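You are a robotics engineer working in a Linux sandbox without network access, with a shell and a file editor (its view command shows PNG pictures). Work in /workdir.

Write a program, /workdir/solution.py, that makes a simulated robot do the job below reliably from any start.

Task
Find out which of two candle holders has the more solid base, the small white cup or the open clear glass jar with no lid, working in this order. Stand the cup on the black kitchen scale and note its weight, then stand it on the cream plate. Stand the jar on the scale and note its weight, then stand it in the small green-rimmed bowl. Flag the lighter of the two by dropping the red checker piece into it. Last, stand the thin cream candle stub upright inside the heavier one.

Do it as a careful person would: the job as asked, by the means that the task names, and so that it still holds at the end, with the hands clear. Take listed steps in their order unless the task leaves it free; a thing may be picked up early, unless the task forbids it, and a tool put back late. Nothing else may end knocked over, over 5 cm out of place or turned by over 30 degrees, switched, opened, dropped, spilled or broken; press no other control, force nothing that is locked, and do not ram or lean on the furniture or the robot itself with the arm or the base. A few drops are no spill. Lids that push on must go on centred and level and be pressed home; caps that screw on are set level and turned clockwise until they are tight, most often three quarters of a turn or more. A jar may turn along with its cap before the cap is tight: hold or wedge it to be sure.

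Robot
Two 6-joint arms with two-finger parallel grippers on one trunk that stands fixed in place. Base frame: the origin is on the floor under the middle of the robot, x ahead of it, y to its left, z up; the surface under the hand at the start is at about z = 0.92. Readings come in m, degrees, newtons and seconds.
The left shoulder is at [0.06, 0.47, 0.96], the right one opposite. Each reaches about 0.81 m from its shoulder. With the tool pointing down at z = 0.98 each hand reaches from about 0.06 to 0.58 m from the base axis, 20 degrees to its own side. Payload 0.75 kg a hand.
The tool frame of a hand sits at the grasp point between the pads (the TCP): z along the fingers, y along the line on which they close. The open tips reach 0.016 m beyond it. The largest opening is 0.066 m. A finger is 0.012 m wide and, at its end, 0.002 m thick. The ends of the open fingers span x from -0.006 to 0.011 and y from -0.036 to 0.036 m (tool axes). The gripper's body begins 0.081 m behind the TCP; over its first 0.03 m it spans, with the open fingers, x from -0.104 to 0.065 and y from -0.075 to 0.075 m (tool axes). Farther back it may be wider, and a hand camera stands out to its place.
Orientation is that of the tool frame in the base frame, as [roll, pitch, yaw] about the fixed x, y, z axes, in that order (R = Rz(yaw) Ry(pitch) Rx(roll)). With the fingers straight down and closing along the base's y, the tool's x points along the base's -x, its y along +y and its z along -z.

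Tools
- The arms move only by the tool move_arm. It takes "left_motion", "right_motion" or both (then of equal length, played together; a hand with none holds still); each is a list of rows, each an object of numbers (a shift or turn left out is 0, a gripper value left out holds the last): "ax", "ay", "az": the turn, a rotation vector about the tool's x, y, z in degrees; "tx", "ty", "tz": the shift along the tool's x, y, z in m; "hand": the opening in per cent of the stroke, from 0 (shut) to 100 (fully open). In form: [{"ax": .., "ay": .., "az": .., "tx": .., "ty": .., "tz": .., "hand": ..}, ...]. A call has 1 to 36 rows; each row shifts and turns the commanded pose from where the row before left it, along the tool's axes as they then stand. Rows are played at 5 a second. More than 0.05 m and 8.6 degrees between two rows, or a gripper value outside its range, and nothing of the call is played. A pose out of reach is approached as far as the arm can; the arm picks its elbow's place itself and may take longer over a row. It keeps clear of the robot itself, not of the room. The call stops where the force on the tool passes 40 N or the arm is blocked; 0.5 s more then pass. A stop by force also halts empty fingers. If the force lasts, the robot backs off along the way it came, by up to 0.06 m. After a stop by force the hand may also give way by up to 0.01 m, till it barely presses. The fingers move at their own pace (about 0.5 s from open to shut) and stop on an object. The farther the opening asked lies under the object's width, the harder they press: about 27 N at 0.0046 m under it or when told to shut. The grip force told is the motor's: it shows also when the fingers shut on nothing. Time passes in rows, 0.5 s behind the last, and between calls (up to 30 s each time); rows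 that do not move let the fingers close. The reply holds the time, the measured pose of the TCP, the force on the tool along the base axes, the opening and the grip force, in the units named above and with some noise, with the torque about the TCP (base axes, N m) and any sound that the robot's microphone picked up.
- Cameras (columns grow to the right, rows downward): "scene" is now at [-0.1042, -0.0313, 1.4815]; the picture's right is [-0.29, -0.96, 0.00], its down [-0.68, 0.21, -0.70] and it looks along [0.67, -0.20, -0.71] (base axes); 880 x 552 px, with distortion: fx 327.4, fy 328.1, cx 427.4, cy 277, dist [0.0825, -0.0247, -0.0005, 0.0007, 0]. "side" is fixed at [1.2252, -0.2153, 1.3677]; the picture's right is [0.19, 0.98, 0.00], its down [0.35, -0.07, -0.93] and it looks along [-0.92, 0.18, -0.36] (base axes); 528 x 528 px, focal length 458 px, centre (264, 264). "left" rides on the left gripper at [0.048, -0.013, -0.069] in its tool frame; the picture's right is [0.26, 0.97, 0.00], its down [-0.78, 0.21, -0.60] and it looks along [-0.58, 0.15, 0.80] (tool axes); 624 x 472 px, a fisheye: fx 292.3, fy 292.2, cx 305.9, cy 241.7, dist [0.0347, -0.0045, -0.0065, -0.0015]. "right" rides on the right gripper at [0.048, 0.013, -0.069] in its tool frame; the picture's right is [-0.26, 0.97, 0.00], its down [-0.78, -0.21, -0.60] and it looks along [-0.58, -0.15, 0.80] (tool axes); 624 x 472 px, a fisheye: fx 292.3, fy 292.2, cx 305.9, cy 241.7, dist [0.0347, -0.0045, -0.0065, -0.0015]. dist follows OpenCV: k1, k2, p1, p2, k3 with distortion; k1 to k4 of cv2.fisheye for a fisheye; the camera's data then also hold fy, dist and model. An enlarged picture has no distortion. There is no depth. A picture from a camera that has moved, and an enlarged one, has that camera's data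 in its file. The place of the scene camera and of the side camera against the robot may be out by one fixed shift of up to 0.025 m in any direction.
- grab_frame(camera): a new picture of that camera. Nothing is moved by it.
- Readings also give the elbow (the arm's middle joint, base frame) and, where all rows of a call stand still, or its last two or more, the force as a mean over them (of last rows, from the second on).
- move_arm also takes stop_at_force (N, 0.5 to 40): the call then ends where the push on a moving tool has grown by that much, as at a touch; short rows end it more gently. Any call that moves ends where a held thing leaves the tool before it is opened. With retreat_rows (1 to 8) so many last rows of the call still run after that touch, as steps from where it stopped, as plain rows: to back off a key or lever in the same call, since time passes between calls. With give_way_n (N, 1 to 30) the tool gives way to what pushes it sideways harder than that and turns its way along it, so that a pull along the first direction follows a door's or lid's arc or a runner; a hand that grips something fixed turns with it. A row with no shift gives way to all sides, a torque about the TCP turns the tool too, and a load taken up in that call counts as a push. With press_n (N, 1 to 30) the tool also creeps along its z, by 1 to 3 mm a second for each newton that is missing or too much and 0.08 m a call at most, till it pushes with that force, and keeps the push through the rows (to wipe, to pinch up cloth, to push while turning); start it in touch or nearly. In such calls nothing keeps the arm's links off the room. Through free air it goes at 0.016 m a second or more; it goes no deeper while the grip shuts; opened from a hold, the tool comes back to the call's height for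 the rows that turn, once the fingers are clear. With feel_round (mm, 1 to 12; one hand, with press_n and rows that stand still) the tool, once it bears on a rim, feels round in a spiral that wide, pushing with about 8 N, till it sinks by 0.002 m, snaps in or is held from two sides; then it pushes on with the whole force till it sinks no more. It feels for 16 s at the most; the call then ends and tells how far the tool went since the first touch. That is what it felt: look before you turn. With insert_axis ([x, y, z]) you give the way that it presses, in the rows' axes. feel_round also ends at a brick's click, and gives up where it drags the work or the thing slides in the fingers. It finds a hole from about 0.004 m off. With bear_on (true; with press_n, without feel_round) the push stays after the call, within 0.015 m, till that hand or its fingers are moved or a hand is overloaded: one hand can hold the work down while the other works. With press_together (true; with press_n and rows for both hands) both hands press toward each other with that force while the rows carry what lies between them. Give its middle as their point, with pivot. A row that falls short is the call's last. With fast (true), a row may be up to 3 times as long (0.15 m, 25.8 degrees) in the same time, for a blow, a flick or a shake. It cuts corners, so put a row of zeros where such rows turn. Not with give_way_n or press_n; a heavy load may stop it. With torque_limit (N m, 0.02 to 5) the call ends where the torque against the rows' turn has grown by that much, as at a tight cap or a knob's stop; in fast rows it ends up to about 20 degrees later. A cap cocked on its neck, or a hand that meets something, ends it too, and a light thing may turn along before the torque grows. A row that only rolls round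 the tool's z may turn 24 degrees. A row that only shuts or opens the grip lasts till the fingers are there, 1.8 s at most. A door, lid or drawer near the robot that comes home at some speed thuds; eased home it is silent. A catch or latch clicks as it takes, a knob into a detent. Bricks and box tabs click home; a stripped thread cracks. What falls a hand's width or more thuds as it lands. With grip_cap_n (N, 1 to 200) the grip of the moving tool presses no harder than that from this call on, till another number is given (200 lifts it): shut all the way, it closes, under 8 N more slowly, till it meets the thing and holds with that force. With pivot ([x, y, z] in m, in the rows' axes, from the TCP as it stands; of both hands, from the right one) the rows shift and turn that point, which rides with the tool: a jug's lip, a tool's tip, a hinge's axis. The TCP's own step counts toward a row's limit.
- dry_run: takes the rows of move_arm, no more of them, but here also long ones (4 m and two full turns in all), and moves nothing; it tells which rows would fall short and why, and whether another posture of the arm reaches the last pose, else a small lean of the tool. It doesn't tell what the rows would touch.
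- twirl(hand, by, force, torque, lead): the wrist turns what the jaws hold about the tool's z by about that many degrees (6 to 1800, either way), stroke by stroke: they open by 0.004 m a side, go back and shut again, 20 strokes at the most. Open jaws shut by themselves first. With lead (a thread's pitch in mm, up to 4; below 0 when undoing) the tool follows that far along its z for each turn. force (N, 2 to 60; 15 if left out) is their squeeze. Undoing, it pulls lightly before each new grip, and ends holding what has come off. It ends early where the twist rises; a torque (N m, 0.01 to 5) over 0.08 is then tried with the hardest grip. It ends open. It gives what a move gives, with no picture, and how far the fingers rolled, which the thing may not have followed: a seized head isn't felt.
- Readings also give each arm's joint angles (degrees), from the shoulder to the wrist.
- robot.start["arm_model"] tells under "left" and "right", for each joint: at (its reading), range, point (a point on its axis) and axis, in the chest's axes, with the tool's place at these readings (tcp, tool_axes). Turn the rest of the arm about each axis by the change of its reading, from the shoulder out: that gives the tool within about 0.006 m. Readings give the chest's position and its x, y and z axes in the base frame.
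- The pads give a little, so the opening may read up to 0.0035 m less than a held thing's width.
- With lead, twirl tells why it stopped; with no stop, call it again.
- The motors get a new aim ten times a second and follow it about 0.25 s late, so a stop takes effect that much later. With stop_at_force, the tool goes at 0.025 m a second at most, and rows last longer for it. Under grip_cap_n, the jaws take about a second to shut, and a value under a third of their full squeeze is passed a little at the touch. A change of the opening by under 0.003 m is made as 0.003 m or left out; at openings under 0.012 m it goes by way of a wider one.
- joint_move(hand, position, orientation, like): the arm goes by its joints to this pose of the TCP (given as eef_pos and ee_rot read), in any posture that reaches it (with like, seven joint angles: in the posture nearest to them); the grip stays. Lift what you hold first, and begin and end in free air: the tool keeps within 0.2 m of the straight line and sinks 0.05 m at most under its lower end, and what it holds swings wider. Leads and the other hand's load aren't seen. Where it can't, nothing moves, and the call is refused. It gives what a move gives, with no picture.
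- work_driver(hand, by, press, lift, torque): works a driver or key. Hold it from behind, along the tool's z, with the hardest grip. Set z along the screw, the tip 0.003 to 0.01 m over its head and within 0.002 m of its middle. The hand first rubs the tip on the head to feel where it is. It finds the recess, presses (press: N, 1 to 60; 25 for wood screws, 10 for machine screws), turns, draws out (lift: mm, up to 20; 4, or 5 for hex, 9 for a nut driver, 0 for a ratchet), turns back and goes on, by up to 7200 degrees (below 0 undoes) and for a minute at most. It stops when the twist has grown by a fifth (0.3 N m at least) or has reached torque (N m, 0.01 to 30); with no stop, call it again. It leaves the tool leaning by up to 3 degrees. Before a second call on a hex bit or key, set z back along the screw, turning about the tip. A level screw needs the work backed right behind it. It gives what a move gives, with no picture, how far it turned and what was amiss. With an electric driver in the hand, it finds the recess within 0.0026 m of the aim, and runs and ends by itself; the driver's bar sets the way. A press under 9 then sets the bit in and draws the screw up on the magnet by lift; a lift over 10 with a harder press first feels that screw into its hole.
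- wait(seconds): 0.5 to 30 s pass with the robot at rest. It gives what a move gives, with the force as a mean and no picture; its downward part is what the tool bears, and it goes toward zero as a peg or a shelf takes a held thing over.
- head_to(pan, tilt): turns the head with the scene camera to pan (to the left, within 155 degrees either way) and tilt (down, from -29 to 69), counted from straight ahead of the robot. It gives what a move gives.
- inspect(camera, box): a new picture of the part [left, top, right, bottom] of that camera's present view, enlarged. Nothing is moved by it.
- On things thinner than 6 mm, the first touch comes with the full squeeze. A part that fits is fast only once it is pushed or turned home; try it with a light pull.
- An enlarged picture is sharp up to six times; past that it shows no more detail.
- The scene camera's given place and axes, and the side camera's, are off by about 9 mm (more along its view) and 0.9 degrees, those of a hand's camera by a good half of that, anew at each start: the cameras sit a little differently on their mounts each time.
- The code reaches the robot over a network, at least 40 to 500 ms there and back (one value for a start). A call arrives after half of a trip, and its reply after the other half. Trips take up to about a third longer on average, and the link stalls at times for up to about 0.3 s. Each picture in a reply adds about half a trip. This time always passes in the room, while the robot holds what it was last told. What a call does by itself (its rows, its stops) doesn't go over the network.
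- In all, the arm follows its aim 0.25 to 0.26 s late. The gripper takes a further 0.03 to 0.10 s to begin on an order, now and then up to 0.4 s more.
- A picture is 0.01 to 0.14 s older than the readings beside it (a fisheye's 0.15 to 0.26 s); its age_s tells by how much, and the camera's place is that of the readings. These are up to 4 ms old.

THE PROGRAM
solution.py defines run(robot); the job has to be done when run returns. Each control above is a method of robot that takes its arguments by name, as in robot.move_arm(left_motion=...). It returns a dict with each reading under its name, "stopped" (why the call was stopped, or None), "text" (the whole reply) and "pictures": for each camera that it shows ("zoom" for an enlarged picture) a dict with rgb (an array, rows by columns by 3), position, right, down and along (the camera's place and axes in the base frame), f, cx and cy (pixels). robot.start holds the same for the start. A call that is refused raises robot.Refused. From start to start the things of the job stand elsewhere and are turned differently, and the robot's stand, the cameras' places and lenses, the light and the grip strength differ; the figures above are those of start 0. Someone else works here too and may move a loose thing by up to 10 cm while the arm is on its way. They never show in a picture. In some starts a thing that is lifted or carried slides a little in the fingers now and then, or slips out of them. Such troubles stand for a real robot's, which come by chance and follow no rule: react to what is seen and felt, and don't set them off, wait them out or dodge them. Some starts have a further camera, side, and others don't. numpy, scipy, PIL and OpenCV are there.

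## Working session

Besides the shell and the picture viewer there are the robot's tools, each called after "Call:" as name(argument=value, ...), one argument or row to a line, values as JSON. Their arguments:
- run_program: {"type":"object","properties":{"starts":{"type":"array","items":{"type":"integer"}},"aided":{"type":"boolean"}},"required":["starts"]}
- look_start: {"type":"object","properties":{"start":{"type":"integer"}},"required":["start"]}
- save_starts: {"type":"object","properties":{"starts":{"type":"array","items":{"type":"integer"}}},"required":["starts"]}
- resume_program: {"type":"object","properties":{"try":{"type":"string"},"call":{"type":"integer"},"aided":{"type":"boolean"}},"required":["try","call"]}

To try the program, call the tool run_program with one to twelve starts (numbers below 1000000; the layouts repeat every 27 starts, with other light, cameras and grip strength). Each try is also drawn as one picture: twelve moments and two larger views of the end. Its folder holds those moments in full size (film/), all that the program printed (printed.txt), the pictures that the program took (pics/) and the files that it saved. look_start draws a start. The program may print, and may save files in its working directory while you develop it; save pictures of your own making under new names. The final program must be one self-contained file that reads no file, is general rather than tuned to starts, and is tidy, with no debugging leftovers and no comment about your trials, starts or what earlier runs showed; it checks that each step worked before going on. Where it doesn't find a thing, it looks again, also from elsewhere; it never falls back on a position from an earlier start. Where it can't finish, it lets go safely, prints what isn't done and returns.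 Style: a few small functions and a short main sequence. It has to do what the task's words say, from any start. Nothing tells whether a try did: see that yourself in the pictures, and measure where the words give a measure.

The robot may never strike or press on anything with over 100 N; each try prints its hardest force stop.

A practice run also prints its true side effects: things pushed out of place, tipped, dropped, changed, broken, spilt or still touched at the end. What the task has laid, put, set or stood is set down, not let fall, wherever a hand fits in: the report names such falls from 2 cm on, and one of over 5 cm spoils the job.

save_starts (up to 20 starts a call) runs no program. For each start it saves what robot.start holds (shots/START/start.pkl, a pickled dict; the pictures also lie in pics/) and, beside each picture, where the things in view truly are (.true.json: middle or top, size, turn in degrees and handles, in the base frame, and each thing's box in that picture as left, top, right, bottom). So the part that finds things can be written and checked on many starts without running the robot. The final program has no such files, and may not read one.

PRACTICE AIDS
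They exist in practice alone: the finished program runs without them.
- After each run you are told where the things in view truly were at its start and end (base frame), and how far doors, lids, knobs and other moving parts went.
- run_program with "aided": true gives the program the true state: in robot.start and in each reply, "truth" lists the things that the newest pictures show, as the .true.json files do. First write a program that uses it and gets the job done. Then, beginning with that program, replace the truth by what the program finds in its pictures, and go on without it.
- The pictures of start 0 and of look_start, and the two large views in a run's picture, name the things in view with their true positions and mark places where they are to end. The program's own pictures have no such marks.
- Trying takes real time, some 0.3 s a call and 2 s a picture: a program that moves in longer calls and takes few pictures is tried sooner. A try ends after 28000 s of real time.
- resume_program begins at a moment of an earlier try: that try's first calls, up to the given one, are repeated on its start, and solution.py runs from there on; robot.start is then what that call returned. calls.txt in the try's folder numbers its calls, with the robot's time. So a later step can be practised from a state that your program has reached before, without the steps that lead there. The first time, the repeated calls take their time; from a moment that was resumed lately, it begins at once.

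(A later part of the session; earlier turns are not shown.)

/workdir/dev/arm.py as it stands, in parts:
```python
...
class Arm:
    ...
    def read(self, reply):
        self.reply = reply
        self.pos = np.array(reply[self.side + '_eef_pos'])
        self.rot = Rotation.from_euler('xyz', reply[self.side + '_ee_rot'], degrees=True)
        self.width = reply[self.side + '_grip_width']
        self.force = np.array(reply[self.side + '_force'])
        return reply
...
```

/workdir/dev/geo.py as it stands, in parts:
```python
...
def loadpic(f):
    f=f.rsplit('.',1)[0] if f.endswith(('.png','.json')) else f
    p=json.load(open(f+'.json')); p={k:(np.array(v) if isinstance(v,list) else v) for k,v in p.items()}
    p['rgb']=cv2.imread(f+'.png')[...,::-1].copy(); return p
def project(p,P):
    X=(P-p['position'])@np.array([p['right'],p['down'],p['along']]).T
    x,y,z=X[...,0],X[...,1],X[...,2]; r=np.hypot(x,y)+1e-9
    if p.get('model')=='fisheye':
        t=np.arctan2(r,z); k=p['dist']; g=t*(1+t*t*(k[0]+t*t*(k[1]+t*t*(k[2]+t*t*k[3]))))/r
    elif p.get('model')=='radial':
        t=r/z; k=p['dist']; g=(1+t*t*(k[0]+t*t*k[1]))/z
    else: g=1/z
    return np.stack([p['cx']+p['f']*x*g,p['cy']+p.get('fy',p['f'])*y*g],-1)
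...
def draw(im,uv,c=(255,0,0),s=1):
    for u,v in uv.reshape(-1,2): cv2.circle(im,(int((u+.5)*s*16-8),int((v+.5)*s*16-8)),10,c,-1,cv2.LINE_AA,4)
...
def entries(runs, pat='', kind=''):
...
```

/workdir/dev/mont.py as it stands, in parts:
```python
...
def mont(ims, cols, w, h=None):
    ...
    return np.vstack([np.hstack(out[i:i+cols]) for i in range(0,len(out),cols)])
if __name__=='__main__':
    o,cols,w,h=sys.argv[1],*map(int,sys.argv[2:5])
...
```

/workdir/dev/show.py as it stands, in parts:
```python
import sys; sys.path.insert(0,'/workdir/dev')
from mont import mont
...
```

View /workdir/view/a.png

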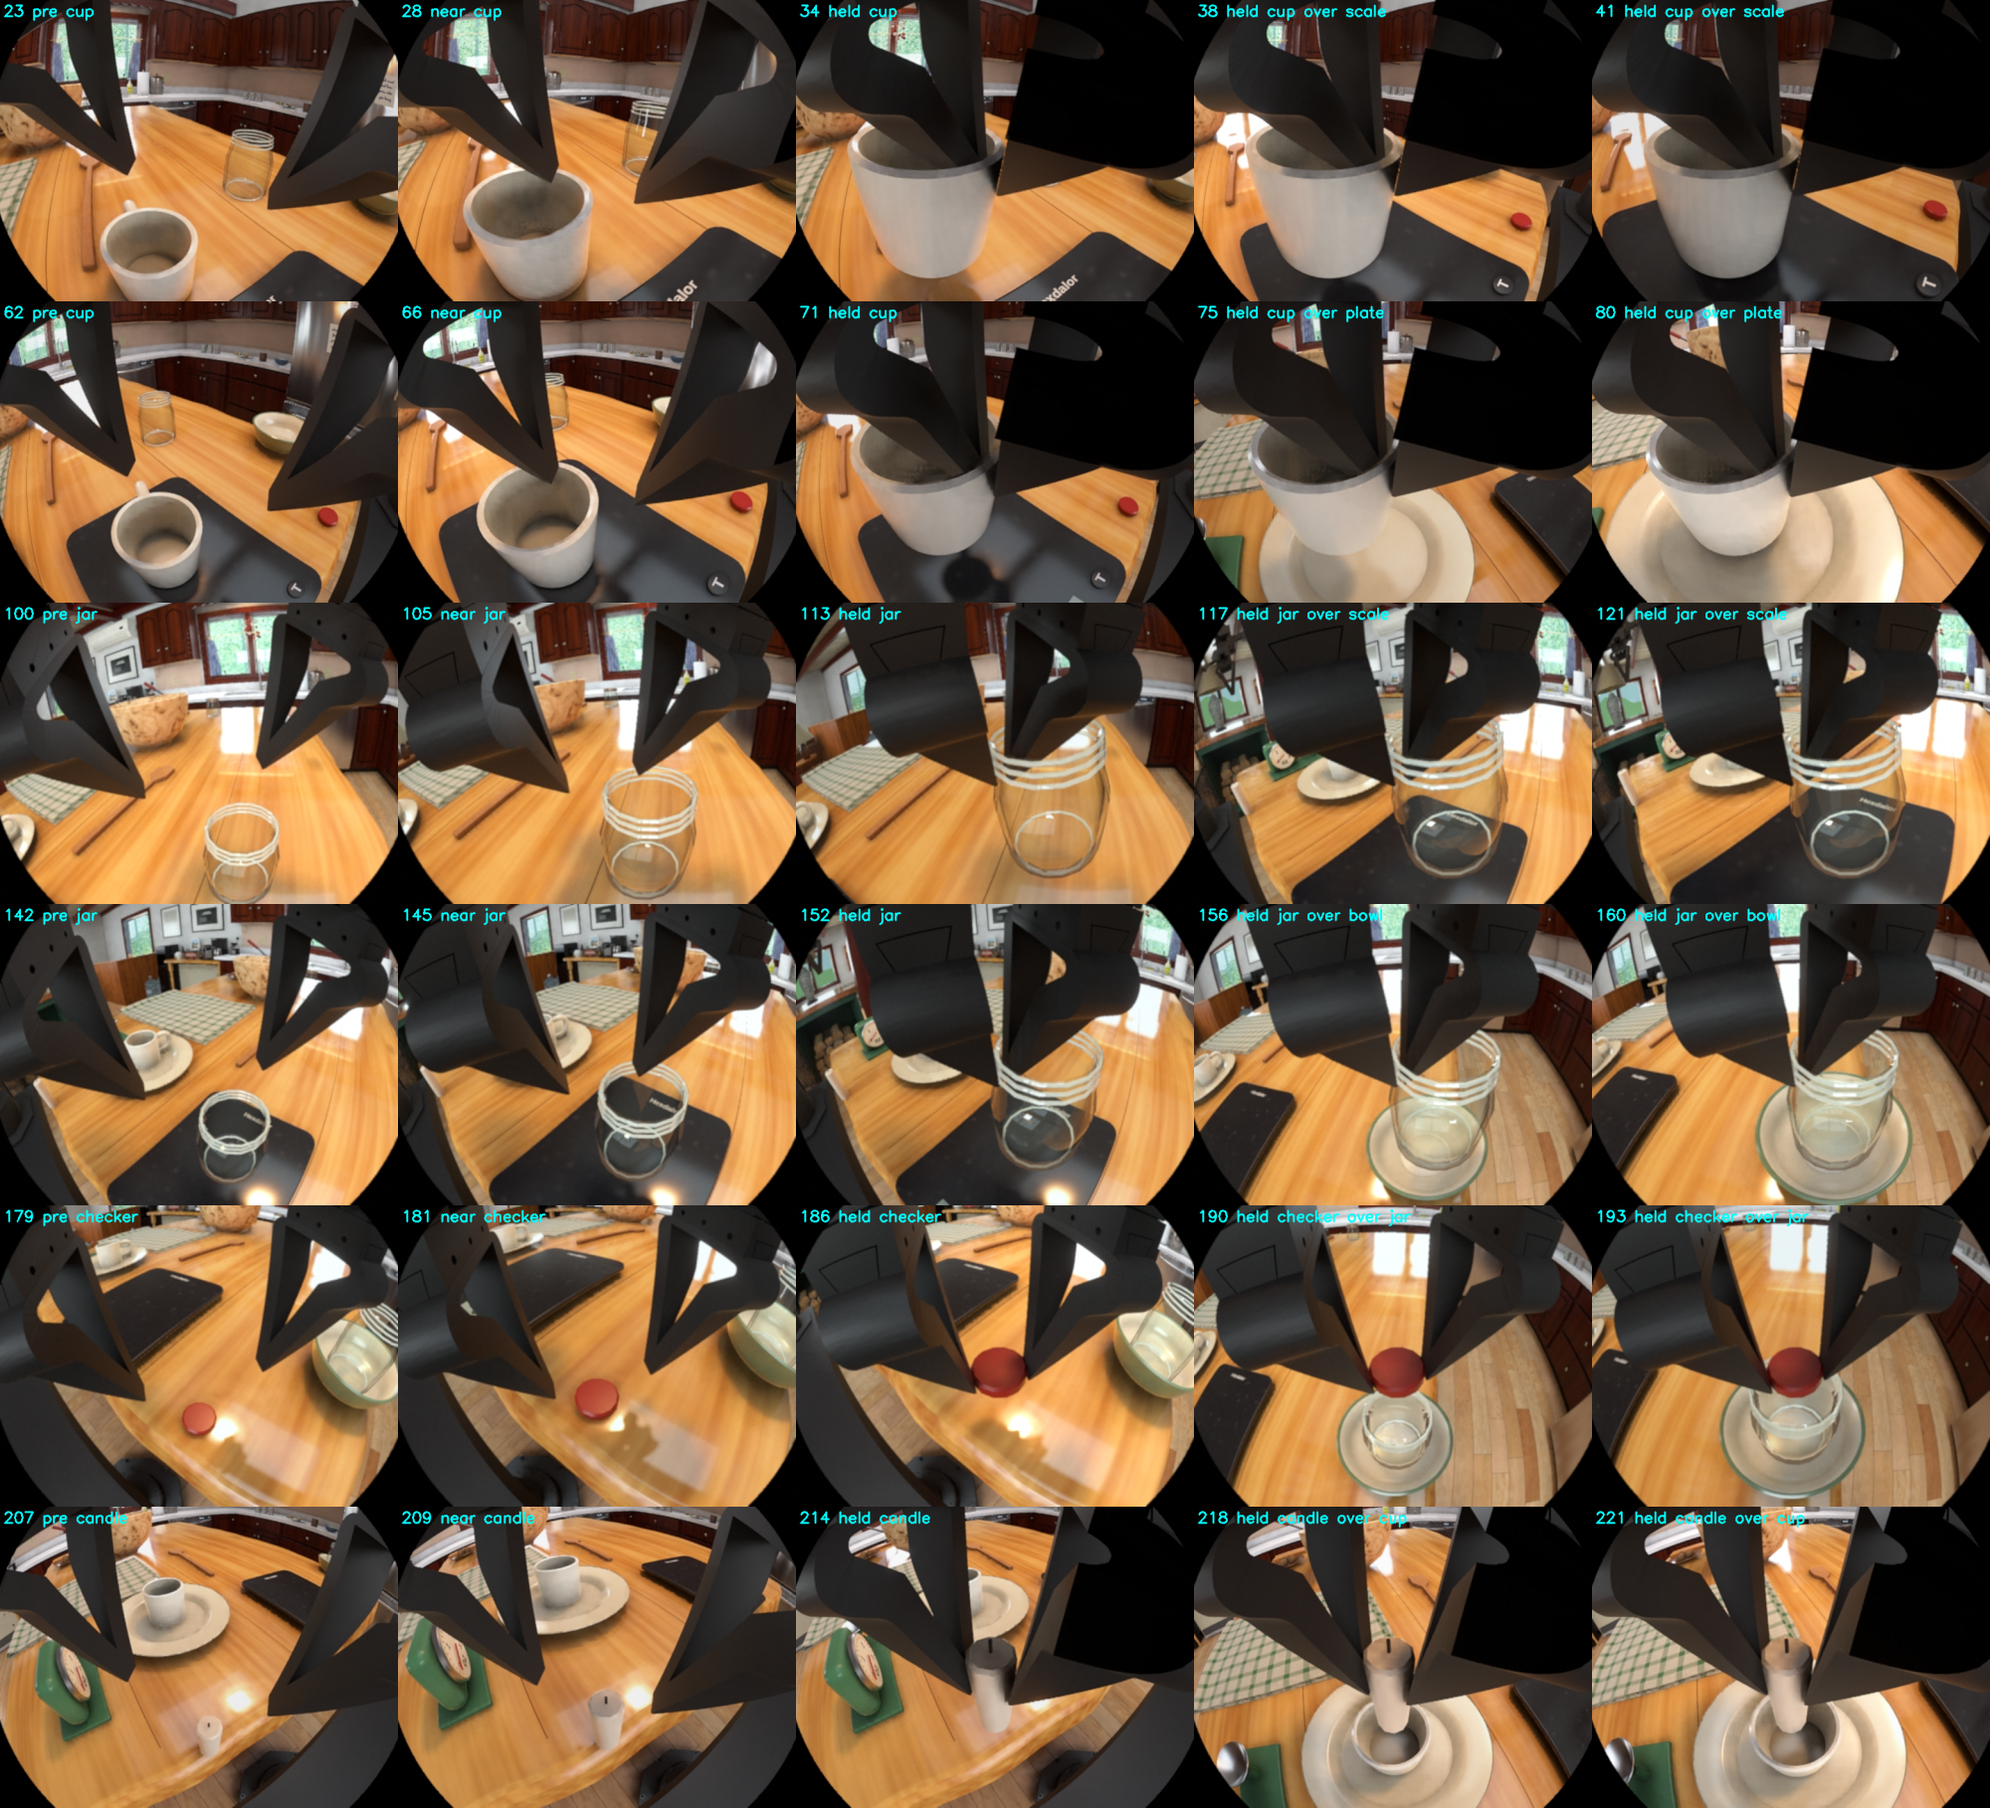

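```bash
cd /workdir; cat > dev/vision.py <<'E'
import cv2
import numpy as np
from scipy.spatial.transform import Rotation
UP = np.array([0.0, 0.0, 1.0])
RNG = np.random.default_rng(0)
PALE, RED, DARK = (-0.5, 0, 1), (1, -1.3, 0), (-0.4, -0.3, 0)

class View:
    def __init__(self, picture):
        self.picture = picture
        self.eye = np.array(picture['position'])
        self.axes = np.array([picture[key] for key in ('right', 'down', 'along')])
        self.colour = np.log(picture['rgb'].astype(np.float32) + 25)

    def project(self, points):
        lens = self.picture
        x, y, z = np.tensordot(np.float32(self.axes), np.float32(points - self.eye), (1, -1))
        off = np.hypot(x, y) + 1e-9
        fisheye = lens.get('model') == 'fisheye'
        slope = np.arctan2(off, z) if fisheye else off / np.maximum(z, 1e-3)
        terms = [1, *lens.get('dist', [])[:4 if fisheye else 2]]
        gain = slope * np.polyval(np.float32(terms[::-1]), slope ** 2) / off
        return np.stack([lens['cx'] + lens['f'] * gain * x, lens['cy'] + lens.get('fy', lens['f']) * gain * y], -1)

    def edges(self, tint, blur=1.2, floor=0.02):
        shade = cv2.GaussianBlur(self.colour @ np.float32(tint), None, blur)
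        slope = np.dstack(np.gradient(shade)[::-1])
        return slope / (cv2.dilate(np.linalg.norm(slope, axis=2), np.ones((7, 7))) + floor)[..., None]

    def match(self, edges, curves):
        pixels = self.project(curves)
        along = np.diff(pixels, axis=-2).reshape(len(curves), -1, 2)
        middle = pixels[..., 1:, :].reshape(along.shape) - along / 2
        slope = cv2.remap(edges, np.float32(middle), None, cv2.INTER_LINEAR)
        return (slope[..., 0] * along[..., 1] - slope[..., 1] * along[..., 0]) / (np.hypot(along[..., 0], along[..., 1]) + 1e-6)

def search(score, spread, tries=6000, rounds=80, size=120):
    pool = RNG.uniform(-1, 1, (tries, len(spread))) * spread
    marks = np.concatenate([score(part) for part in np.array_split(pool, tries // 500)])
    keep = np.argsort(-marks)[:size]
    pool, marks = pool[keep], marks[keep]
    for _ in range(rounds):
        leaders = pool[RNG.choice(np.argsort(-marks)[:20], size)]
        trial = pool + RNG.uniform(0.1, 0.9, (size, 1)) * (leaders - pool + RNG.permutation(pool) - RNG.permutation(pool))
        trial = np.clip(trial, -spread, spread)
        fresh = score(trial)
        better = fresh > marks
        pool[better], marks[better] = trial[better], fresh[better]
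    return pool[marks.argmax()], marks.max()
E
cat > dev/t_fing.py <<'E'
import sys, time; sys.path.insert(0,'/workdir/dev')
from geo import loadpic, entries, draw; from mont import mont
from vision import *
def fingers(width, P=(-0.0046,0.0056,0.0165,-0.2,0.242,0.002,0.38)):
    x0,x1,z,s0,s1,t,st=P; out=[]
    for s in (1,-1):
        w=width/2
        c=np.array([[x0+s0*0.04,w,z-0.04],[x0+s0*0.02,w,z-0.02],[x0,w,z],[x1,w,z],[x1,w+t,z],[x1+s1*0.02,w+t+st*0.02,z-0.02],[x1+s1*0.04,w+t+st*0.04,z-0.04]])*[1,s,1]
        seg=np.stack([c[:-1],c[1:]],1)[[0,1,2,4,5]][:,::s]
        out+=list(np.linspace(seg[:,0],seg[:,1],9,axis=1))
    return np.array(out)
def toolview(e):
    v=View(loadpic(e['file'])); r=e['read']; s=e['cam']
    R=Rotation.from_euler('xyz',r[s+'_ee_rot'],degrees=True); p=np.array(r[s+'_eef_pos'])
    v.eye=R.inv().apply(v.eye-p); v.axes=R.inv().apply(v.axes); v.width=r[s+'_grip_width']; v.R=R; v.p=p
    return v
def moved(x,pts,eye):
    M=Rotation.from_rotvec(x[:,3:]).as_matrix()
    return np.einsum('cij,kmj->ckmi',M,pts-eye)+(eye+x[:,:3])[:,None,None]
if __name__=='__main__':
    es=list(entries('013*,014*','fingers')); ims=[]
    for i in range(0,len(es),3):
        vs=[toolview(e) for e in es[i:i+2]]; t=time.time()
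        for v in vs:
            E=v.edges(DARK,2.0); F=fingers(v.width)
            x,m=search(lambda x:v.match(E,moved(x,F,v.eye)).mean(1),np.array([.015]*3+[.04]*3))
            tip=moved(x[None],np.array([[[0,0,.016]]]),v.eye)[0,0,0]-[0,0,.016]
            print(es[i]['run'],es[i]['cam'][0],np.round(v.eye*1000),round(v.picture['f']),np.round(x[:3]*1000,1),np.round(np.degrees(x[3:]),1),'tip',np.round(tip*1000,1),round(m,2),round(time.time()-t,1))
        im=v.picture['rgb'][...,::-1].copy(); draw(im,v.project(moved(x[None],F,v.eye)),(0,255,0)); ims.append(im[::-1,::-1])
    cv2.imwrite('/workdir/view/a.png',mont(ims[:6],3,624,472))
E
python3 dev/t_fing.py
```

```text
013_start3 l [ 49. -13. -69.] 292 [ -8.5 -12.4  -8.9] [ 1.5 -2.1  2.3] tip [-12.  -16.6 -10.5] 0.18 0.1
013_start3 l [ 49. -12. -69.] 292 [-15.   -0.7  -9.4] [-2.3 -2.2  2.2] tip [-18.7   0.7 -11.9] 0.24 0.2
013_start3 l [ 49. -12. -69.] 292 [ -7.8 -15.   14.6] [0.  1.3 2.3] tip [ -6.2 -16.9  15.7] 0.05 0.1
013_start3 l [ 47.  13. -70.] 292 [  4.   -8.2 -13.8] [-2.2  2.3  1.9] tip [  7.8  -6.3 -11.5] 0.22 0.2
013_start3 r [ 47.  13. -70.] 292 [  3.7  14.9 -15. ] [-0.2 -0.5 -2.3] tip [  2.4  17.2 -15.4] 0.27 0.1
013_start3 r [ 47.  13. -70.] 292 [  7.9 -14.9 -14. ] [-2.2  1.5 -0.8] tip [ 10.  -10.9 -12.4] 0.07 0.2
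014_start0 l [ 48. -14. -69.] 292 [10.2 12.  15. ] [-1.8  2.3  2.3] tip [13.1 12.9 16.4] 0.25 0.1
014_start0 l [ 48. -14. -69.] 292 [ 5.9 13.5  6.1] [ 1.8 -2.3 -2.3] tip [ 3.  12.8  4.6] 0.28 0.2
014_start0 r [ 48.  13. -70.] 292 [ 6.3 -6.5  4.6] [-2.3 -0.7  1.5] tip [ 5.7 -4.4  4.5] 0.18 0.1
014_start0 r [ 48.  13. -70.] 292 [  5.6  13.5 -15. ] [-2.3 -2.3 -0.6] tip [  2.   17.4 -16.5] 0.25 0.2
014_start1 l [ 47. -13. -69.] 292 [ -9.7   7.5 -15. ] [ 2.2 -2.3  2.3] tip [-13.4   2.3 -16.6] 0.18 0.1
014_start1 l [ 47. -12. -69.] 292 [14.8 14.9 -9. ] [ 1.9  1.6 -1.5] tip [17.4 13.3 -7.4] 0.23 0.2
014_start1 r [ 48.  12. -70.] 292 [-13.3  -3.7   3. ] [ 1.5 -2.3 -1.9] tip [-17.1  -4.3   0.6] 0.24 0.1
014_start1 r [ 48.  12. -70.] 292 [ 13.9 -15.  -11.8] [-2.1  1.9  2.2] tip [ 17.3 -13.5  -9.8] 0.23 0.2
014_start10 l [ 47. -13. -69.] 292 [-12.4  -1.7 -13. ] [ 2.3 -2.3 -2.3] tip [-15.2  -3.1 -14.5] 0.22 0.1
014_start10 l [ 47. -13. -69.] 292 [11.8 13.  -5. ] [ 1.8 -2.3 -2.3] tip [ 9.  12.3 -6.6] 0.28 0.2
014_start10 r [ 49.  13. -70.] 292 [-15.    2.3  15. ] [-0.  -2.2 -2.3] tip [-18.7   4.4  13.1] 0.22 0.1
014_start10 r [ 48.  13. -69.] 292 [ 13.9 -13.1 -14.1] [-1.8 -1.7  2.3] tip [ 11.9 -12.3 -15.1] 0.25 0.2
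014_start11 l [ 48. -12. -69.] 292 [13.1  7.2 -2.3] [ 2.3  0.5 -1.2] tip [14.1  4.8 -1.4] 0.21 0.1
014_start11 l [ 48. -12. -69.] 292 [ 9.6 13.7 -3.6] [ 0.5 -2.3 -2.3] tip [ 6.8 15.  -5.4] 0.27 0.2
014_start11 r [ 47.  13. -69.] 292 [  0.6 -13.5  -0.4] [-0.9 -1.9  1.8] tip [ -1.8 -13.7  -1.7] 0.2 0.1
014_start11 r [ 47.  12. -69.] 292 [  0.  -14.5  13.1] [-1.4 -2.3  2.3] tip [ -2.9 -14.3  11.5] 0.31 0.2
014_start15 l [ 48. -13. -69.] 292 [-10.6   0.8 -13.1] [ 2.3 -2.3 -2.3] tip [-13.4  -0.6 -14.5] 0.18 0.1
014_start15 l [ 48. -13. -69.] 292 [ 8.7 15.  -4.6] [ 2.1 -0.3 -2.1] tip [ 8.8 13.7 -4.3] 0.28 0.2
014_start15 r [ 48.  13. -70.] 292 [15.  15.  14.7] [-1.6  2.   0.5] tip [18.2 17.  16.6] 0.17 0.1
014_start15 r [ 48.  13. -70.] 292 [ 13.8 -11.2 -14.6] [-1.5 -2.1  2.3] tip [ 11.2 -11.  -16.1] 0.27 0.2
014_start18 l [ 48. -12. -69.] 292 [-13.6 -13.5 -10.1] [-2.3 -2.3 -1.3] tip [-16.5  -9.  -12.7] 0.15 0.1
014_start18 l [ 48. -12. -69.] 292 [ -0.9 -15.   12.9] [-1.7 -2.3  2.3] tip [ -4.8 -14.5  10.6] 0.26 0.2
014_start18 r [ 47.  12. -70.] 292 [15.  -3.4 -1.4] [1.1 0.6 1.7] tip [16.2 -6.4 -1.2] 0.23 0.1
014_start18 r [ 47.  12. -70.] 292 [ 15. -13. -15.] [-1.9 -0.6  2.2] tip [ 14.5 -11.9 -15.1] 0.26 0.2
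014_start2 l [ 49. -12. -69.] 292 [-5.1 14.4 10.3] [-2.3  2.3  2.2] tip [-2.2 16.  11.7] 0.16 0.1
014_start2 l [ 49. -12. -69.] 292 [-14.2 -15.    3.4] [0.7 2.3 2.3] tip [-11.2 -17.9   5.4] 0.24 0.2
014_start2 r [ 47.  13. -70.] 292 [-15.   -7.7 -13. ] [-2.3 -2.3 -1.8] tip [-18.7  -2.7 -14.6] 0.21 0.1
014_start2 r [ 47.  13. -70.] 292 [ 10.7 -12.9 -13.2] [-1.3 -2.2  2.2] tip [  7.9 -12.9 -14.8] 0.27 0.2
014_start6 l [ 48. -13. -69.] 292 [14.4  7.6 14.2] [-2.1  1.8  1.2] tip [16.8  9.8 15.1] 0.2 0.1
014_start6 l [ 48. -13. -69.] 292 [ 13.8 -13.    7.2] [ 2.3  2.3 -2.3] tip [ 17.7 -14.6   9.6] 0.29 0.2
014_start6 r [ 48.  13. -69.] 292 [ 9.6 14.6 -8.5] [-1.2 -0.9 -1. ] tip [ 8.  17.2 -9. ] 0.17 0.1
014_start6 r [ 48.  13. -69.] 292 [ 10.8 -11.4 -13.5] [ 0.  -2.3  2.2] tip [  8.  -13.4 -15.5] 0.27 0.2
014_start7 l [ 47. -13. -68.] 292 [-15.    6.  -10.8] [ 2.2 -2.3  0. ] tip [-18.3   2.8 -12.3] 0.22 0.1
014_start7 l [ 47. -13. -69.] 292 [ 1.1 15.  10.9] [-1.  -2.3 -2.3] tip [-1.7 18.4  8.8] 0.23 0.2
014_start7 r [ 48.  12. -70.] 292 [-12.3  -0.6  -7. ] [ 2.3 -2.3 -2.2] tip [-16.2  -2.   -9.5] 0.17 0.1
014_start7 r [ 48.  12. -70.] 292 [ 0.2 14.8 15. ] [ 2.3  0.7 -2.3] tip [ 0.7 13.3 15.1] 0.26 0.2
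014_start8 l [ 48. -12. -69.] 292 [-15.    8.1 -12.5] [ 0.7 -2.3  1.3] tip [-18.6   5.9 -14.3] 0.22 0.1
014_start8 l [ 48. -12. -69.] 292 [-15.   -1.6 -10.4] [-1.7 -2.3 -0.5] tip [-18.2   1.3 -12.8] 0.21 0.2
014_start8 r [ 48.  12. -69.] 292 [11.6 15.  15. ] [-2.3  2.3 -0.7] tip [14.9 19.  17.2] 0.18 0.1
014_start8 r [ 48.  12. -69.] 292 [ 10.7 -14.7  -5.5] [-0.6 -2.3  2.3] tip [  7.9 -15.8  -7.3] 0.27 0.2
```

View /workdir/view/a.png

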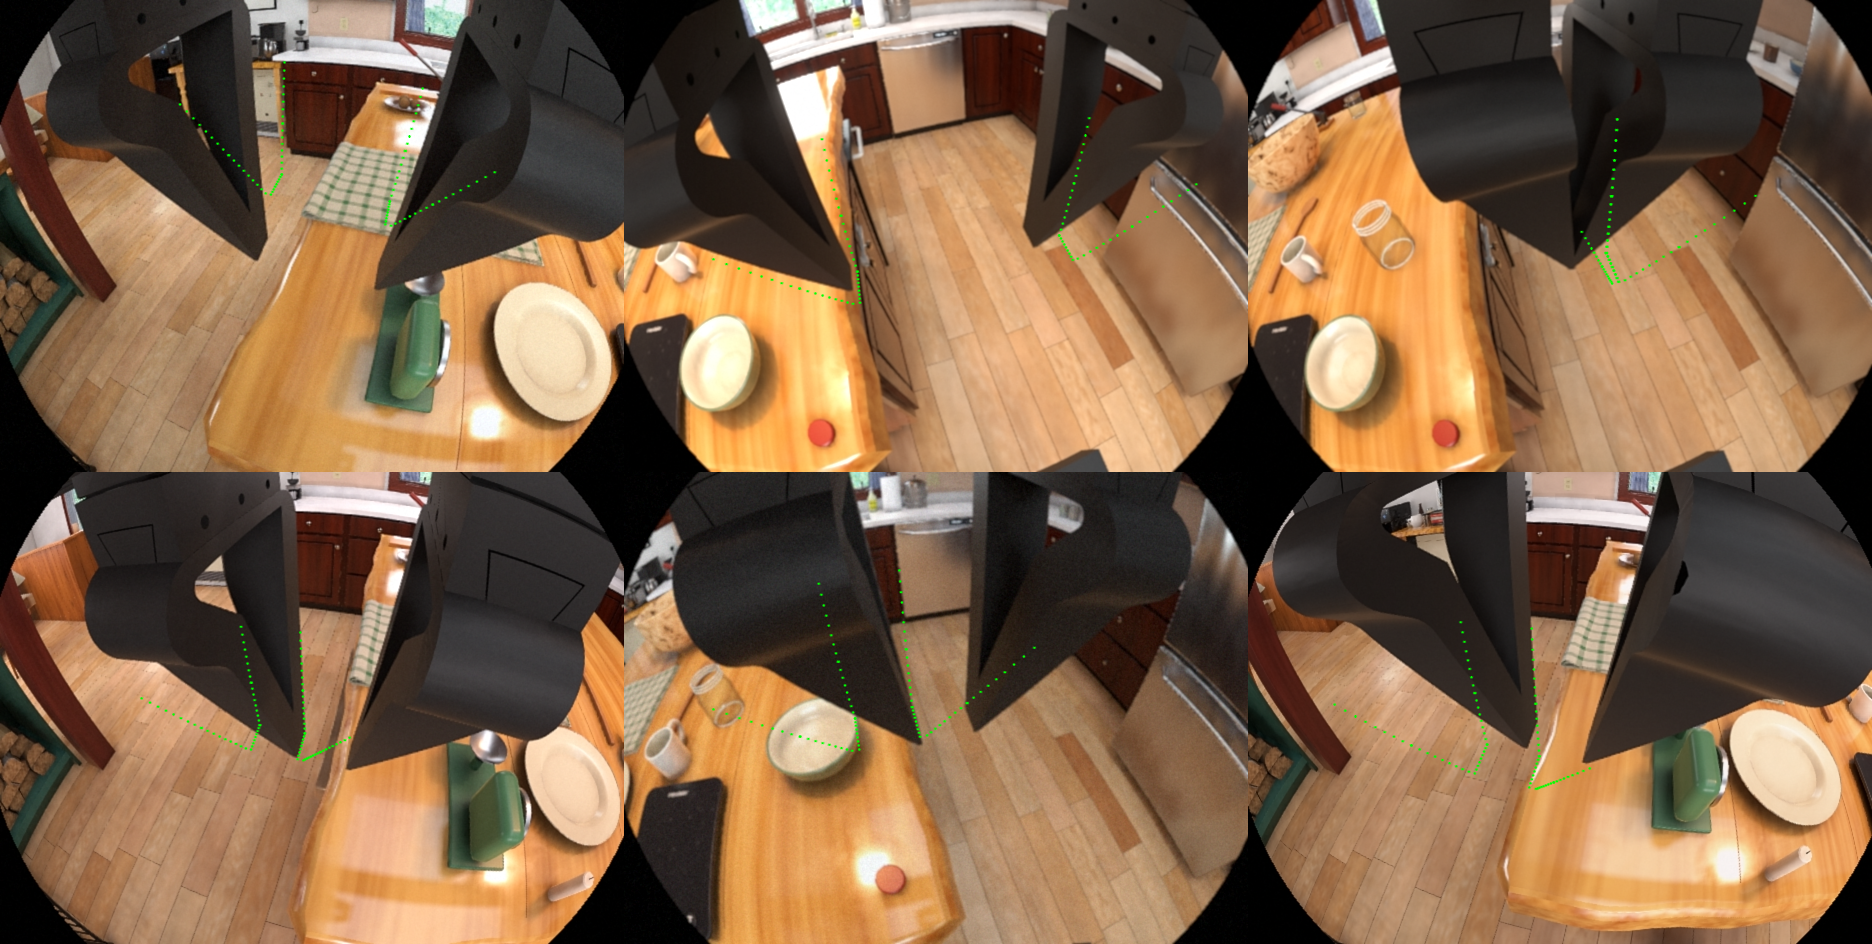

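```bash
cd /workdir; sed -i 's/\[:,::s\]/[:,::-s]/; s/013\*,014\*/014*/' dev/t_fing.py; python3 dev/t_fing.py
```

```text
014_start0 l [ 48. -13. -69.] 292 [ 0.9 -6.6  3.8] [-1.   0.7 -1. ] tip [ 2.1 -4.2  4.1] 0.69 0.1
014_start0 l [ 48. -14. -69.] 292 [1.6 0.7 2. ] [2.3 0.9 1.3] tip [ 2.6 -3.8  3.2] 0.65 0.2
014_start0 r [ 48.  13. -70.] 292 [-5.6  5.2 -6.9] [2.3 2.2 1.9] tip [-1.7  0.2 -5.8] 0.61 0.1
014_start0 r [ 48.  13. -70.] 292 [-4.4  4.7 -7.5] [2.  1.7 2.2] tip [-1.2 -0.1 -6.6] 0.58 0.2
014_start1 l [ 47. -13. -69.] 292 [ 3.5 -4.4 -8.4] [-2.2  1.  -1.3] tip [ 5.3 -0.1 -8.2] 0.67 0.1
014_start1 l [ 47. -13. -69.] 292 [ 4.9  3.  -9.6] [1.  0.7 1.2] tip [ 5.7  0.5 -8.8] 0.65 0.2
014_start1 r [ 48.  12. -70.] 292 [ 2.3  3.9 -3.8] [2.3 1.9 1.5] tip [ 5.5 -0.8 -2.9] 0.7 0.1
014_start1 r [ 48.  12. -70.] 292 [ 4.4 -2.8 -4.9] [-0.8  1.  -0.6] tip [ 5.8 -1.1 -3.9] 0.61 0.2
014_start10 l [ 48. -12. -69.] 292 [ 3.2 -5.6 -1.4] [-1.1  1.6 -0.8] tip [ 5.7 -3.3 -0.4] 0.69 0.1
014_start10 l [ 47. -13. -69.] 292 [ 4.4  0.8 -4. ] [2.2 1.5 1.4] tip [ 6.3 -3.6 -2.4] 0.61 0.2
014_start10 r [ 48.  13. -70.] 292 [ 6.3  8.8 -9.9] [2.3 1.7 1.3] tip [ 9.2  4.3 -9.1] 0.62 0.1
014_start10 r [ 49.  13. -70.] 292 [ 5.3 -2.4  2.2] [ 0.2  0.2 -2.2] tip [ 5.1 -0.9  2.3] 0.64 0.3
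014_start11 l [ 48. -12. -69.] 292 [-0.5 -4.6  1.5] [-2.2  1.2 -0.8] tip [ 1.5 -0.6  1.9] 0.72 0.1
014_start11 l [ 48. -12. -69.] 292 [0.8 3.1 0. ] [1.1 0.9 1.7] tip [ 1.9 -0.   1. ] 0.66 0.3
014_start11 r [ 47.  13. -69.] 292 [4.3 7.4 1.2] [ 1.4 -1.6  0.3] tip [ 2.1  5.1 -0.4] 0.66 0.1
014_start11 r [ 47.  13. -69.] 292 [ 2.4 -0.4 -2. ] [-2.1  0.6 -2.3] tip [ 2.9  4.6 -1.1] 0.66 0.3
014_start15 l [ 48. -13. -69.] 292 [ 3.8 -5.3 -1.1] [-1.3  1.5 -1. ] tip [ 6.3 -2.6 -0.2] 0.69 0.1
014_start15 l [ 48. -13. -69.] 292 [  7.3  -1.5 -10.4] [2.1 1.4 0.1] tip [ 9.3 -4.7 -8.9] 0.59 0.3
014_start15 r [ 48.  13. -69.] 292 [-2.6  6.8  3.3] [1.9 0.4 2.3] tip [-1.4  2.1  3.1] 0.64 0.1
014_start15 r [ 48.  13. -70.] 292 [-3.4 -4.5  5.9] [-1.7  0.9 -2.2] tip [-2.5 -0.1  7. ] 0.71 0.3
014_start18 l [ 48. -12. -69.] 292 [-4.1 -3.3  1. ] [-2.3  0.9 -1.9] tip [-2.3  1.7  1.2] 0.68 0.1
014_start18 l [ 48. -12. -69.] 292 [-2.   4.5 -0.8] [1.  0.5 0.9] tip [-1.4  2.2 -0.2] 0.64 0.3
014_start18 r [ 47.  12. -70.] 292 [2.2 5.5 3.4] [2.2 1.5 1.3] tip [4.8 1.2 4. ] 0.73 0.1
014_start18 r [ 47.  12. -70.] 292 [ 3.4 -0.8  1.6] [-0.7  1.3 -0.6] tip [5.2 0.8 2.8] 0.67 0.3
014_start2 l [ 49. -12. -69.] 292 [-5.  -4.4 -1.2] [-1.7  1.1 -1.1] tip [-3.2 -0.8 -0.8] 0.7 0.1
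014_start2 l [ 49. -12. -69.] 292 [-3.   4.5 -2.1] [1.9 0.4 2.3] tip [-2.8 -0.3 -1.4] 0.66 0.3
014_start2 r [ 47.  13. -70.] 292 [-5.   3.6  5.6] [ 1.6 -0.3  1.7] tip [-5.1 -0.3  4.9] 0.65 0.1
014_start2 r [ 47.  13. -70.] 292 [-2.7  1.9 -1.2] [-0.2 -0.1  1.4] tip [-2.5  1.  -1.2] 0.6 0.3
014_start6 l [ 48. -13. -69.] 292 [-4.5  0.8 -3.1] [-2.3  1.1 -1.4] tip [-2.5  5.4 -2.8] 0.73 0.1
014_start6 l [ 48. -13. -69.] 292 [-2.6  5.6 -4.9] [-0.2  0.5  0.5] tip [-2.   5.6 -4.5] 0.64 0.3
014_start6 r [ 48.  13. -69.] 292 [-9.4 -2.1 14.7] [ 2.3 -1.8  1.9] tip [-11.5  -7.1  12.5] 0.53 0.1
014_start6 r [ 48.  13. -69.] 292 [-1.9 -4.8 -3.3] [-1.9 -0.  -1.8] tip [-2.3 -0.4 -2.9] 0.58 0.2
014_start7 l [ 47. -13. -68.] 292 [ 1.3 -5.4 -5.4] [-1.7  1.5 -1.1] tip [ 3.8 -2.  -4.6] 0.69 0.1
014_start7 l [ 47. -13. -68.] 292 [ 2.5  3.  -6.2] [1.7 1.5 2.1] tip [ 4.3 -1.3 -4.7] 0.6 0.2
014_start7 r [ 49.  12. -70.] 292 [2.9 1.9 2. ] [2.3 1.4 1.5] tip [ 5.4 -2.8  2.5] 0.71 0.1
014_start7 r [ 48.  12. -70.] 292 [ 2.5 -9.6  7.1] [-1.3  1.  -2.3] tip [ 3.6 -5.7  8.2] 0.63 0.3
014_start8 l [ 48. -12. -69.] 292 [ 11.5  -3.5 -10.7] [-1.5  1.  -1.4] tip [ 13.3  -0.1 -10.2] 0.71 0.1
014_start8 l [ 48. -12. -69.] 292 [ 12.3   4.1 -11.2] [2.1 1.  0.8] tip [ 13.6   0.3 -10.1] 0.63 0.2
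014_start8 r [ 48.  12. -69.] 292 [-1.3  4.2  1.1] [2.3 1.3 1.3] tip [ 1.  -0.3  1.6] 0.58 0.1
014_start8 r [ 48.  12. -69.] 292 [ 1.  -3.7 -0.2] [-1.2  0.6 -1.1] tip [ 1.6 -1.1  0.4] 0.61 0.2
```

View /workdir/view/a.png

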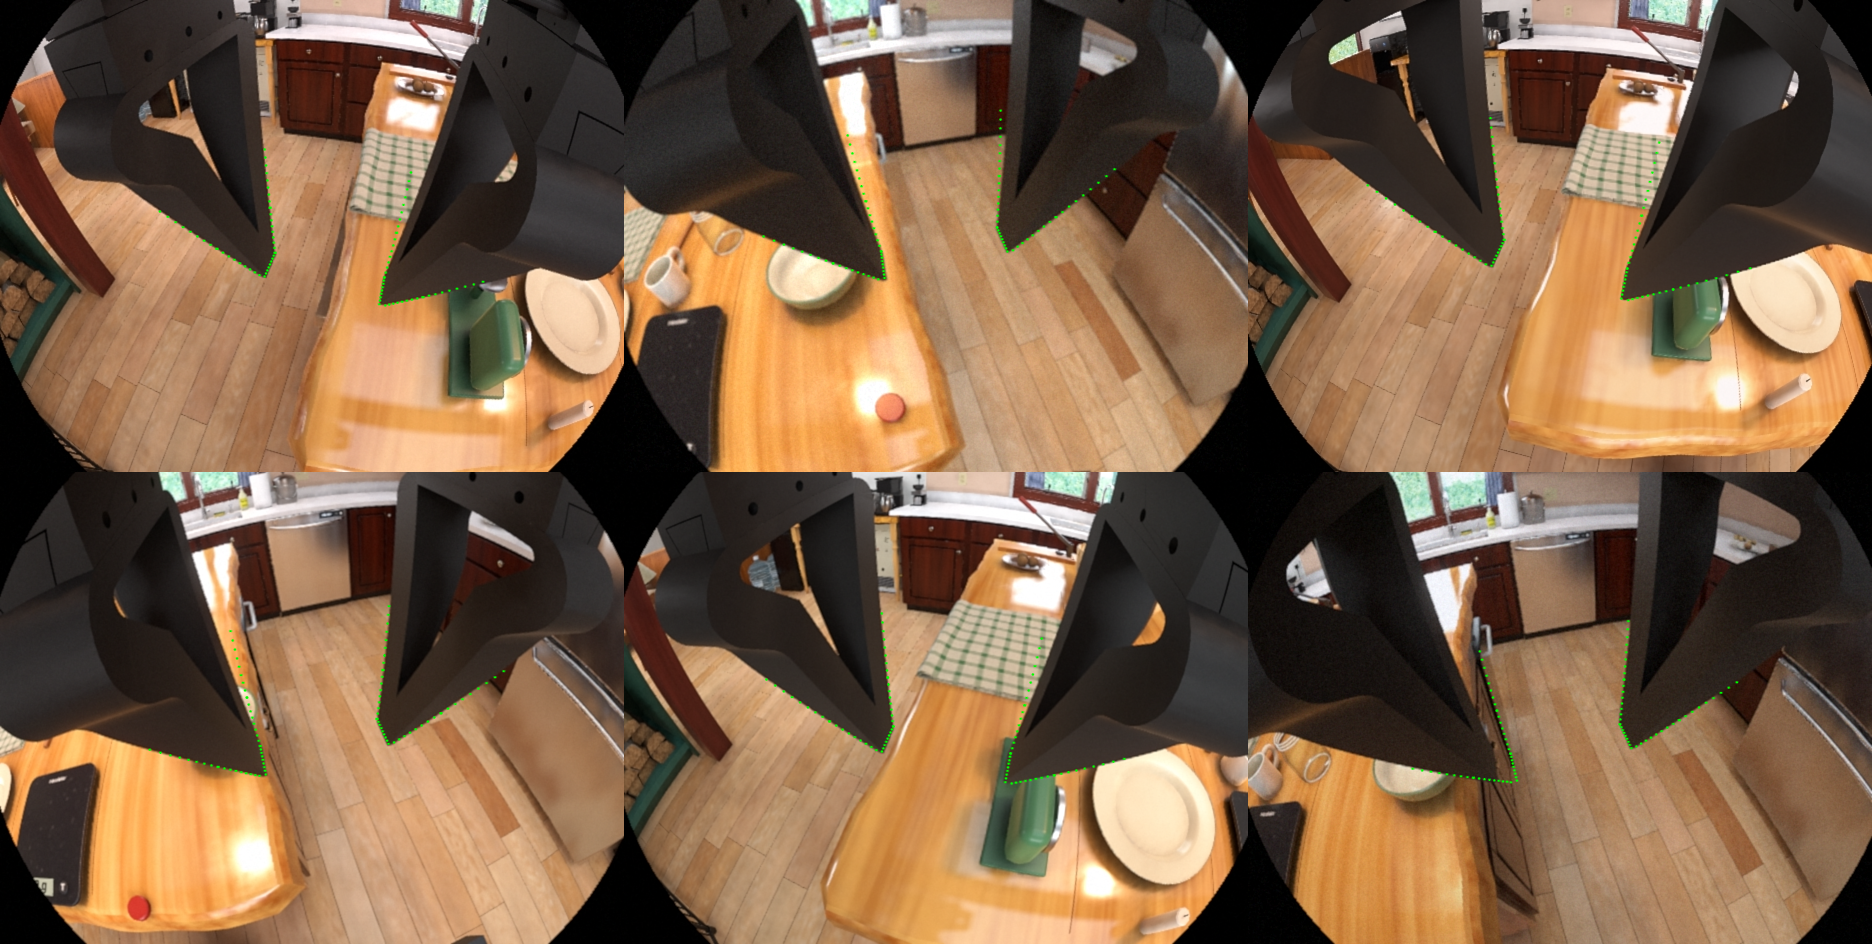

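```bash
cd /workdir; cat > dev/t_fing2.py <<'E'
from t_fing import *
from scipy.optimize import least_squares
from scipy import ndimage
def fingers(width,P):
    x0,x1,s0,s1,t,st,si,w0=P; z=0.0165; out=[]
    for s in (1,-1):
        w=width/2+w0
        c=np.array([[x0+s0*0.04,w+si*.04,z-0.04],[x0+s0*0.02,w+si*.02,z-0.02],[x0,w,z],[x1,w,z],[x1,w+t,z],[x1+s1*0.02,w+t+st*0.02,z-0.02],[x1+s1*0.04,w+t+st*0.04,z-0.04]])*[1,s,1]
        seg=np.stack([c[:-1],c[1:]],1)[[0,1,2,4,5]][:,::-s]
        out+=list(np.linspace(seg[:,0],seg[:,1],9,axis=1))
    return np.array(out)
es=list(entries('014*','fingers')); sets=[[toolview(e) for e in es[i:i+2]] for i in range(0,len(es),3)]
P=np.array([-0.0046,0.0056,-0.2,0.242,0.002,0.38,0.04,0])
X=[]
for vs in sets:
    Es=[v.edges(DARK,2.0) for v in vs]; Fs=[fingers(v.width,P) for v in vs]
    x,m=search(lambda x:sum(v.match(E,moved(x,F,v.eye)).mean(1) for v,E,F in zip(vs,Es,Fs))/2,np.array([.015]*3+[.03]*3),20000); X.append(x); print(round(m,2),end=' ')
X=np.array(X)
def pts(v,x,P):
    uv=v.project(moved(x[None],fingers(v.width,P),v.eye))[0].astype(float); t=np.diff(uv,axis=1).reshape(-1,2); m=uv[:,1:].reshape(-1,2)-t/2
    n=np.c_[t[:,1],-t[:,0]]; return m,n/np.linalg.norm(n,axis=1)[:,None]
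for it in range(3):
    T=[]
    for vs,x in zip(sets,X):
        for v in vs:
            g=cv2.GaussianBlur(v.picture['rgb'][...,0].astype(np.float32),None,0.8); m,n=pts(v,x,P); s=np.arange(-6,6,.1)
            q=m[:,None]+n[:,None]*s[:,None]; pr=ndimage.map_coordinates(g,[q[...,1],q[...,0]],order=3); d=-np.gradient(pr,axis=1)*10
            T.append((m+n*s[d.argmax(1)][:,None],n,d.max(1)>15))
    def res(u):
        u=u-1; p=P+u[:8]*sc; xs=X+u[8:].reshape(-1,6)*[.01,.01,.01,.1,.1,.1]; r=[]; k=0
        for vs,x in zip(sets,xs):
            for v in vs:
                m,_=pts(v,x,p); t,n,ok=T[k]; k+=1; r.append(((m-t)*n).sum(1)*ok)
            r.append(x[3:]/0.009*0.5); r.append(x[:3]/0.005*0.5)
        return np.concatenate(r)
    sc=np.array([.01,.01,.1,.1,.01,.1,.1,.01]); S=np.zeros((166*len(sets),8+X.size)); S[:,:8]=1
    for i in range(len(sets)): S[166*i:166*i+166,8+6*i:14+6*i]=1
    o=least_squares(res,np.ones(8+X.size),loss='cauchy',f_scale=0.7,diff_step=1e-3,jac_sparsity=S,max_nfev=40); u=o.x-1
    P=P+u[:8]*sc; X=X+u[8:].reshape(-1,6)*[.01,.01,.01,.1,.1,.1]; print('\n',np.round(P,4),np.median(np.abs(o.fun)),o.cost)
print(np.round(np.c_[X[:,:3]*1000,np.degrees(X[:,3:])],1)); print(X.mean(0)*1000)
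E
cd dev; time python3 t_fing2.py
```

```text
0.76 0.66 0.75 0.76 0.73 0.63 0.79 0.75 0.71 0.65 0.76 0.8 0.77 0.73 0.78 0.62 0.73 0.75 0.74 0.67 
 [-4.600e-03  5.600e-03 -2.025e-01  2.423e-01  2.100e-03  3.795e-01
  5.060e-02 -1.000e-04] 0.2902470062790127 342.71156264854693

 [-4.700e-03  5.500e-03 -2.049e-01  2.427e-01  2.100e-03  3.793e-01
  5.260e-02 -1.000e-04] 0.2833762637555882 337.34121947734366

 [-0.0048  0.0055 -0.2083  0.2431  0.0021  0.3792  0.0542 -0.    ] 0.27233231961022225 323.70399250711915
[[ 0.2 -5.4  4.6 -0.5  1.  -0.8]
 [-4.8  3.5 -6.   1.7  1.8  1.6]
 [ 3.2 -2.  -7.5 -1.4  1.2 -0.6]
 [ 2.3  1.9 -2.9  1.6  1.8  0.9]
 [ 2.5 -5.4 -0.1 -1.   1.8 -0.7]
 [ 7.   4.6 -9.9  0.6  1.5  0.2]
 [-0.8 -1.4  2.2 -1.   1.4  0.1]
 [ 0.7  6.3  0.2  0.9  1.1  0. ]
 [ 3.2 -3.9  0.2 -0.7  1.8 -0.7]
 [-4.4  4.1  3.2  1.1  1.8  1.2]
 [-4.2  0.1  1.6 -0.9  1.1 -0.9]
 [ 1.7  3.8  4.4  1.5  1.7  0.9]
 [-5.4 -2.5 -0.2 -1.   1.2 -0.6]
 [-7.   2.   6.3  1.4  1.   1. ]
 [-4.8  2.5 -2.6 -1.7  1.2 -0.9]
 [-4.7  2.  -2.1  1.   1.1  0.8]
 [ 0.9 -4.1 -4.  -1.4  1.6 -0.7]
 [ 2.3 -0.1  2.7  1.6  1.8  1. ]
 [10.9 -2.7 -9.9 -1.2  1.4 -1.2]
 [-1.1  0.1  1.9  0.8  1.3  0.1]]
[-0.11063442  0.17095827 -0.88517577  1.26579362 24.9486068   0.73832641]
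real	0m20.630s
user	0m20.541s
sys	0m0.236s
```

```bash
cd /workdir/dev; python3 - <<'E'
s=open('t_fing2.py').read()
s=s.replace("diff_step=1e-3,jac_sparsity=S,max_nfev=40)","jac=lambda u:approx_derivative(res,u,abs_step=2e-3,sparsity=S).toarray(),max_nfev=25)").replace("loss='cauchy',f_scale=0.7","loss='soft_l1',f_scale=0.5").replace("from scipy import ndimage","from scipy import ndimage\nfrom scipy.optimize._numdiff import approx_derivative\nnp.set_printoptions(suppress=True)")
open('t_fing2.py','w').write(s)
E
time python3 t_fing2.py
```

```text
0.76 0.66 0.75 0.76 0.73 0.63 0.79 0.75 0.71 0.65 0.76 0.8 0.77 0.73 0.78 0.62 0.73 0.75 0.74 0.67 
 [-0.0021  0.0076 -0.3505  0.2035  0.0023  0.418   0.0947 -0.0001] 0.14079949448052934 209.2084744889026

 [-0.0021  0.0075 -0.3634  0.2018  0.0023  0.4238  0.1    -0.0001] 0.1411947394324259 215.27940421889903

 [-0.0022  0.0074 -0.3634  0.2019  0.0024  0.4232  0.1    -0.0001] 0.11592588441091081 215.97099952269423
[[ 0.5 -3.8  5.6  0.3 -0.5 -0.4]
 [-4.3  0.6 -5.3  0.4  0.2  0.7]
 [ 3.7  0.4 -7.1 -0.2 -0.3  0. ]
 [ 2.7 -0.5 -2.2  0.5  0.4  0.3]
 [ 2.7 -3.9  1.1 -0.4  0.3 -0.4]
 [ 7.5  2.3 -9.1 -0.5 -0.  -0.4]
 [-0.7  0.6  2.9  0.   0.1  0.7]
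 [ 0.9  4.7  1.   0.2 -0.3 -0.4]
 [ 3.6 -2.   1.2  0.2  0.3 -0.2]
 [-4.2  1.4  3.8 -0.1  0.5  0.4]
 [-4.   2.9  2.2  0.4 -0.2 -0. ]
 [ 2.2  1.7  5.3  0.5  0.2  0.3]
 [-5.4 -0.7  0.5 -0.2 -0.1 -0. ]
 [-6.9 -0.7  6.9  0.2 -0.2  0.1]
 [-4.5  5.6 -2.3 -0.3 -0.   0.1]
 [-4.7 -0.9 -1.7 -0.3 -0.1 -0.2]
 [ 1.1 -2.  -3.2 -0.4  0.2 -0.1]
 [ 2.9 -2.9  3.3  0.3  0.2  0.2]
 [11.9 -0.2 -9.   0.1 -0.5 -0.7]
 [-1.1 -2.2  2.8 -0.2 -0.  -0.6]]
[ 0.18802764  0.03201091 -0.17233275  0.35958429  0.07569723 -0.49262521]
real	0m15.512s
user	0m18.528s
sys	0m0.264s
```

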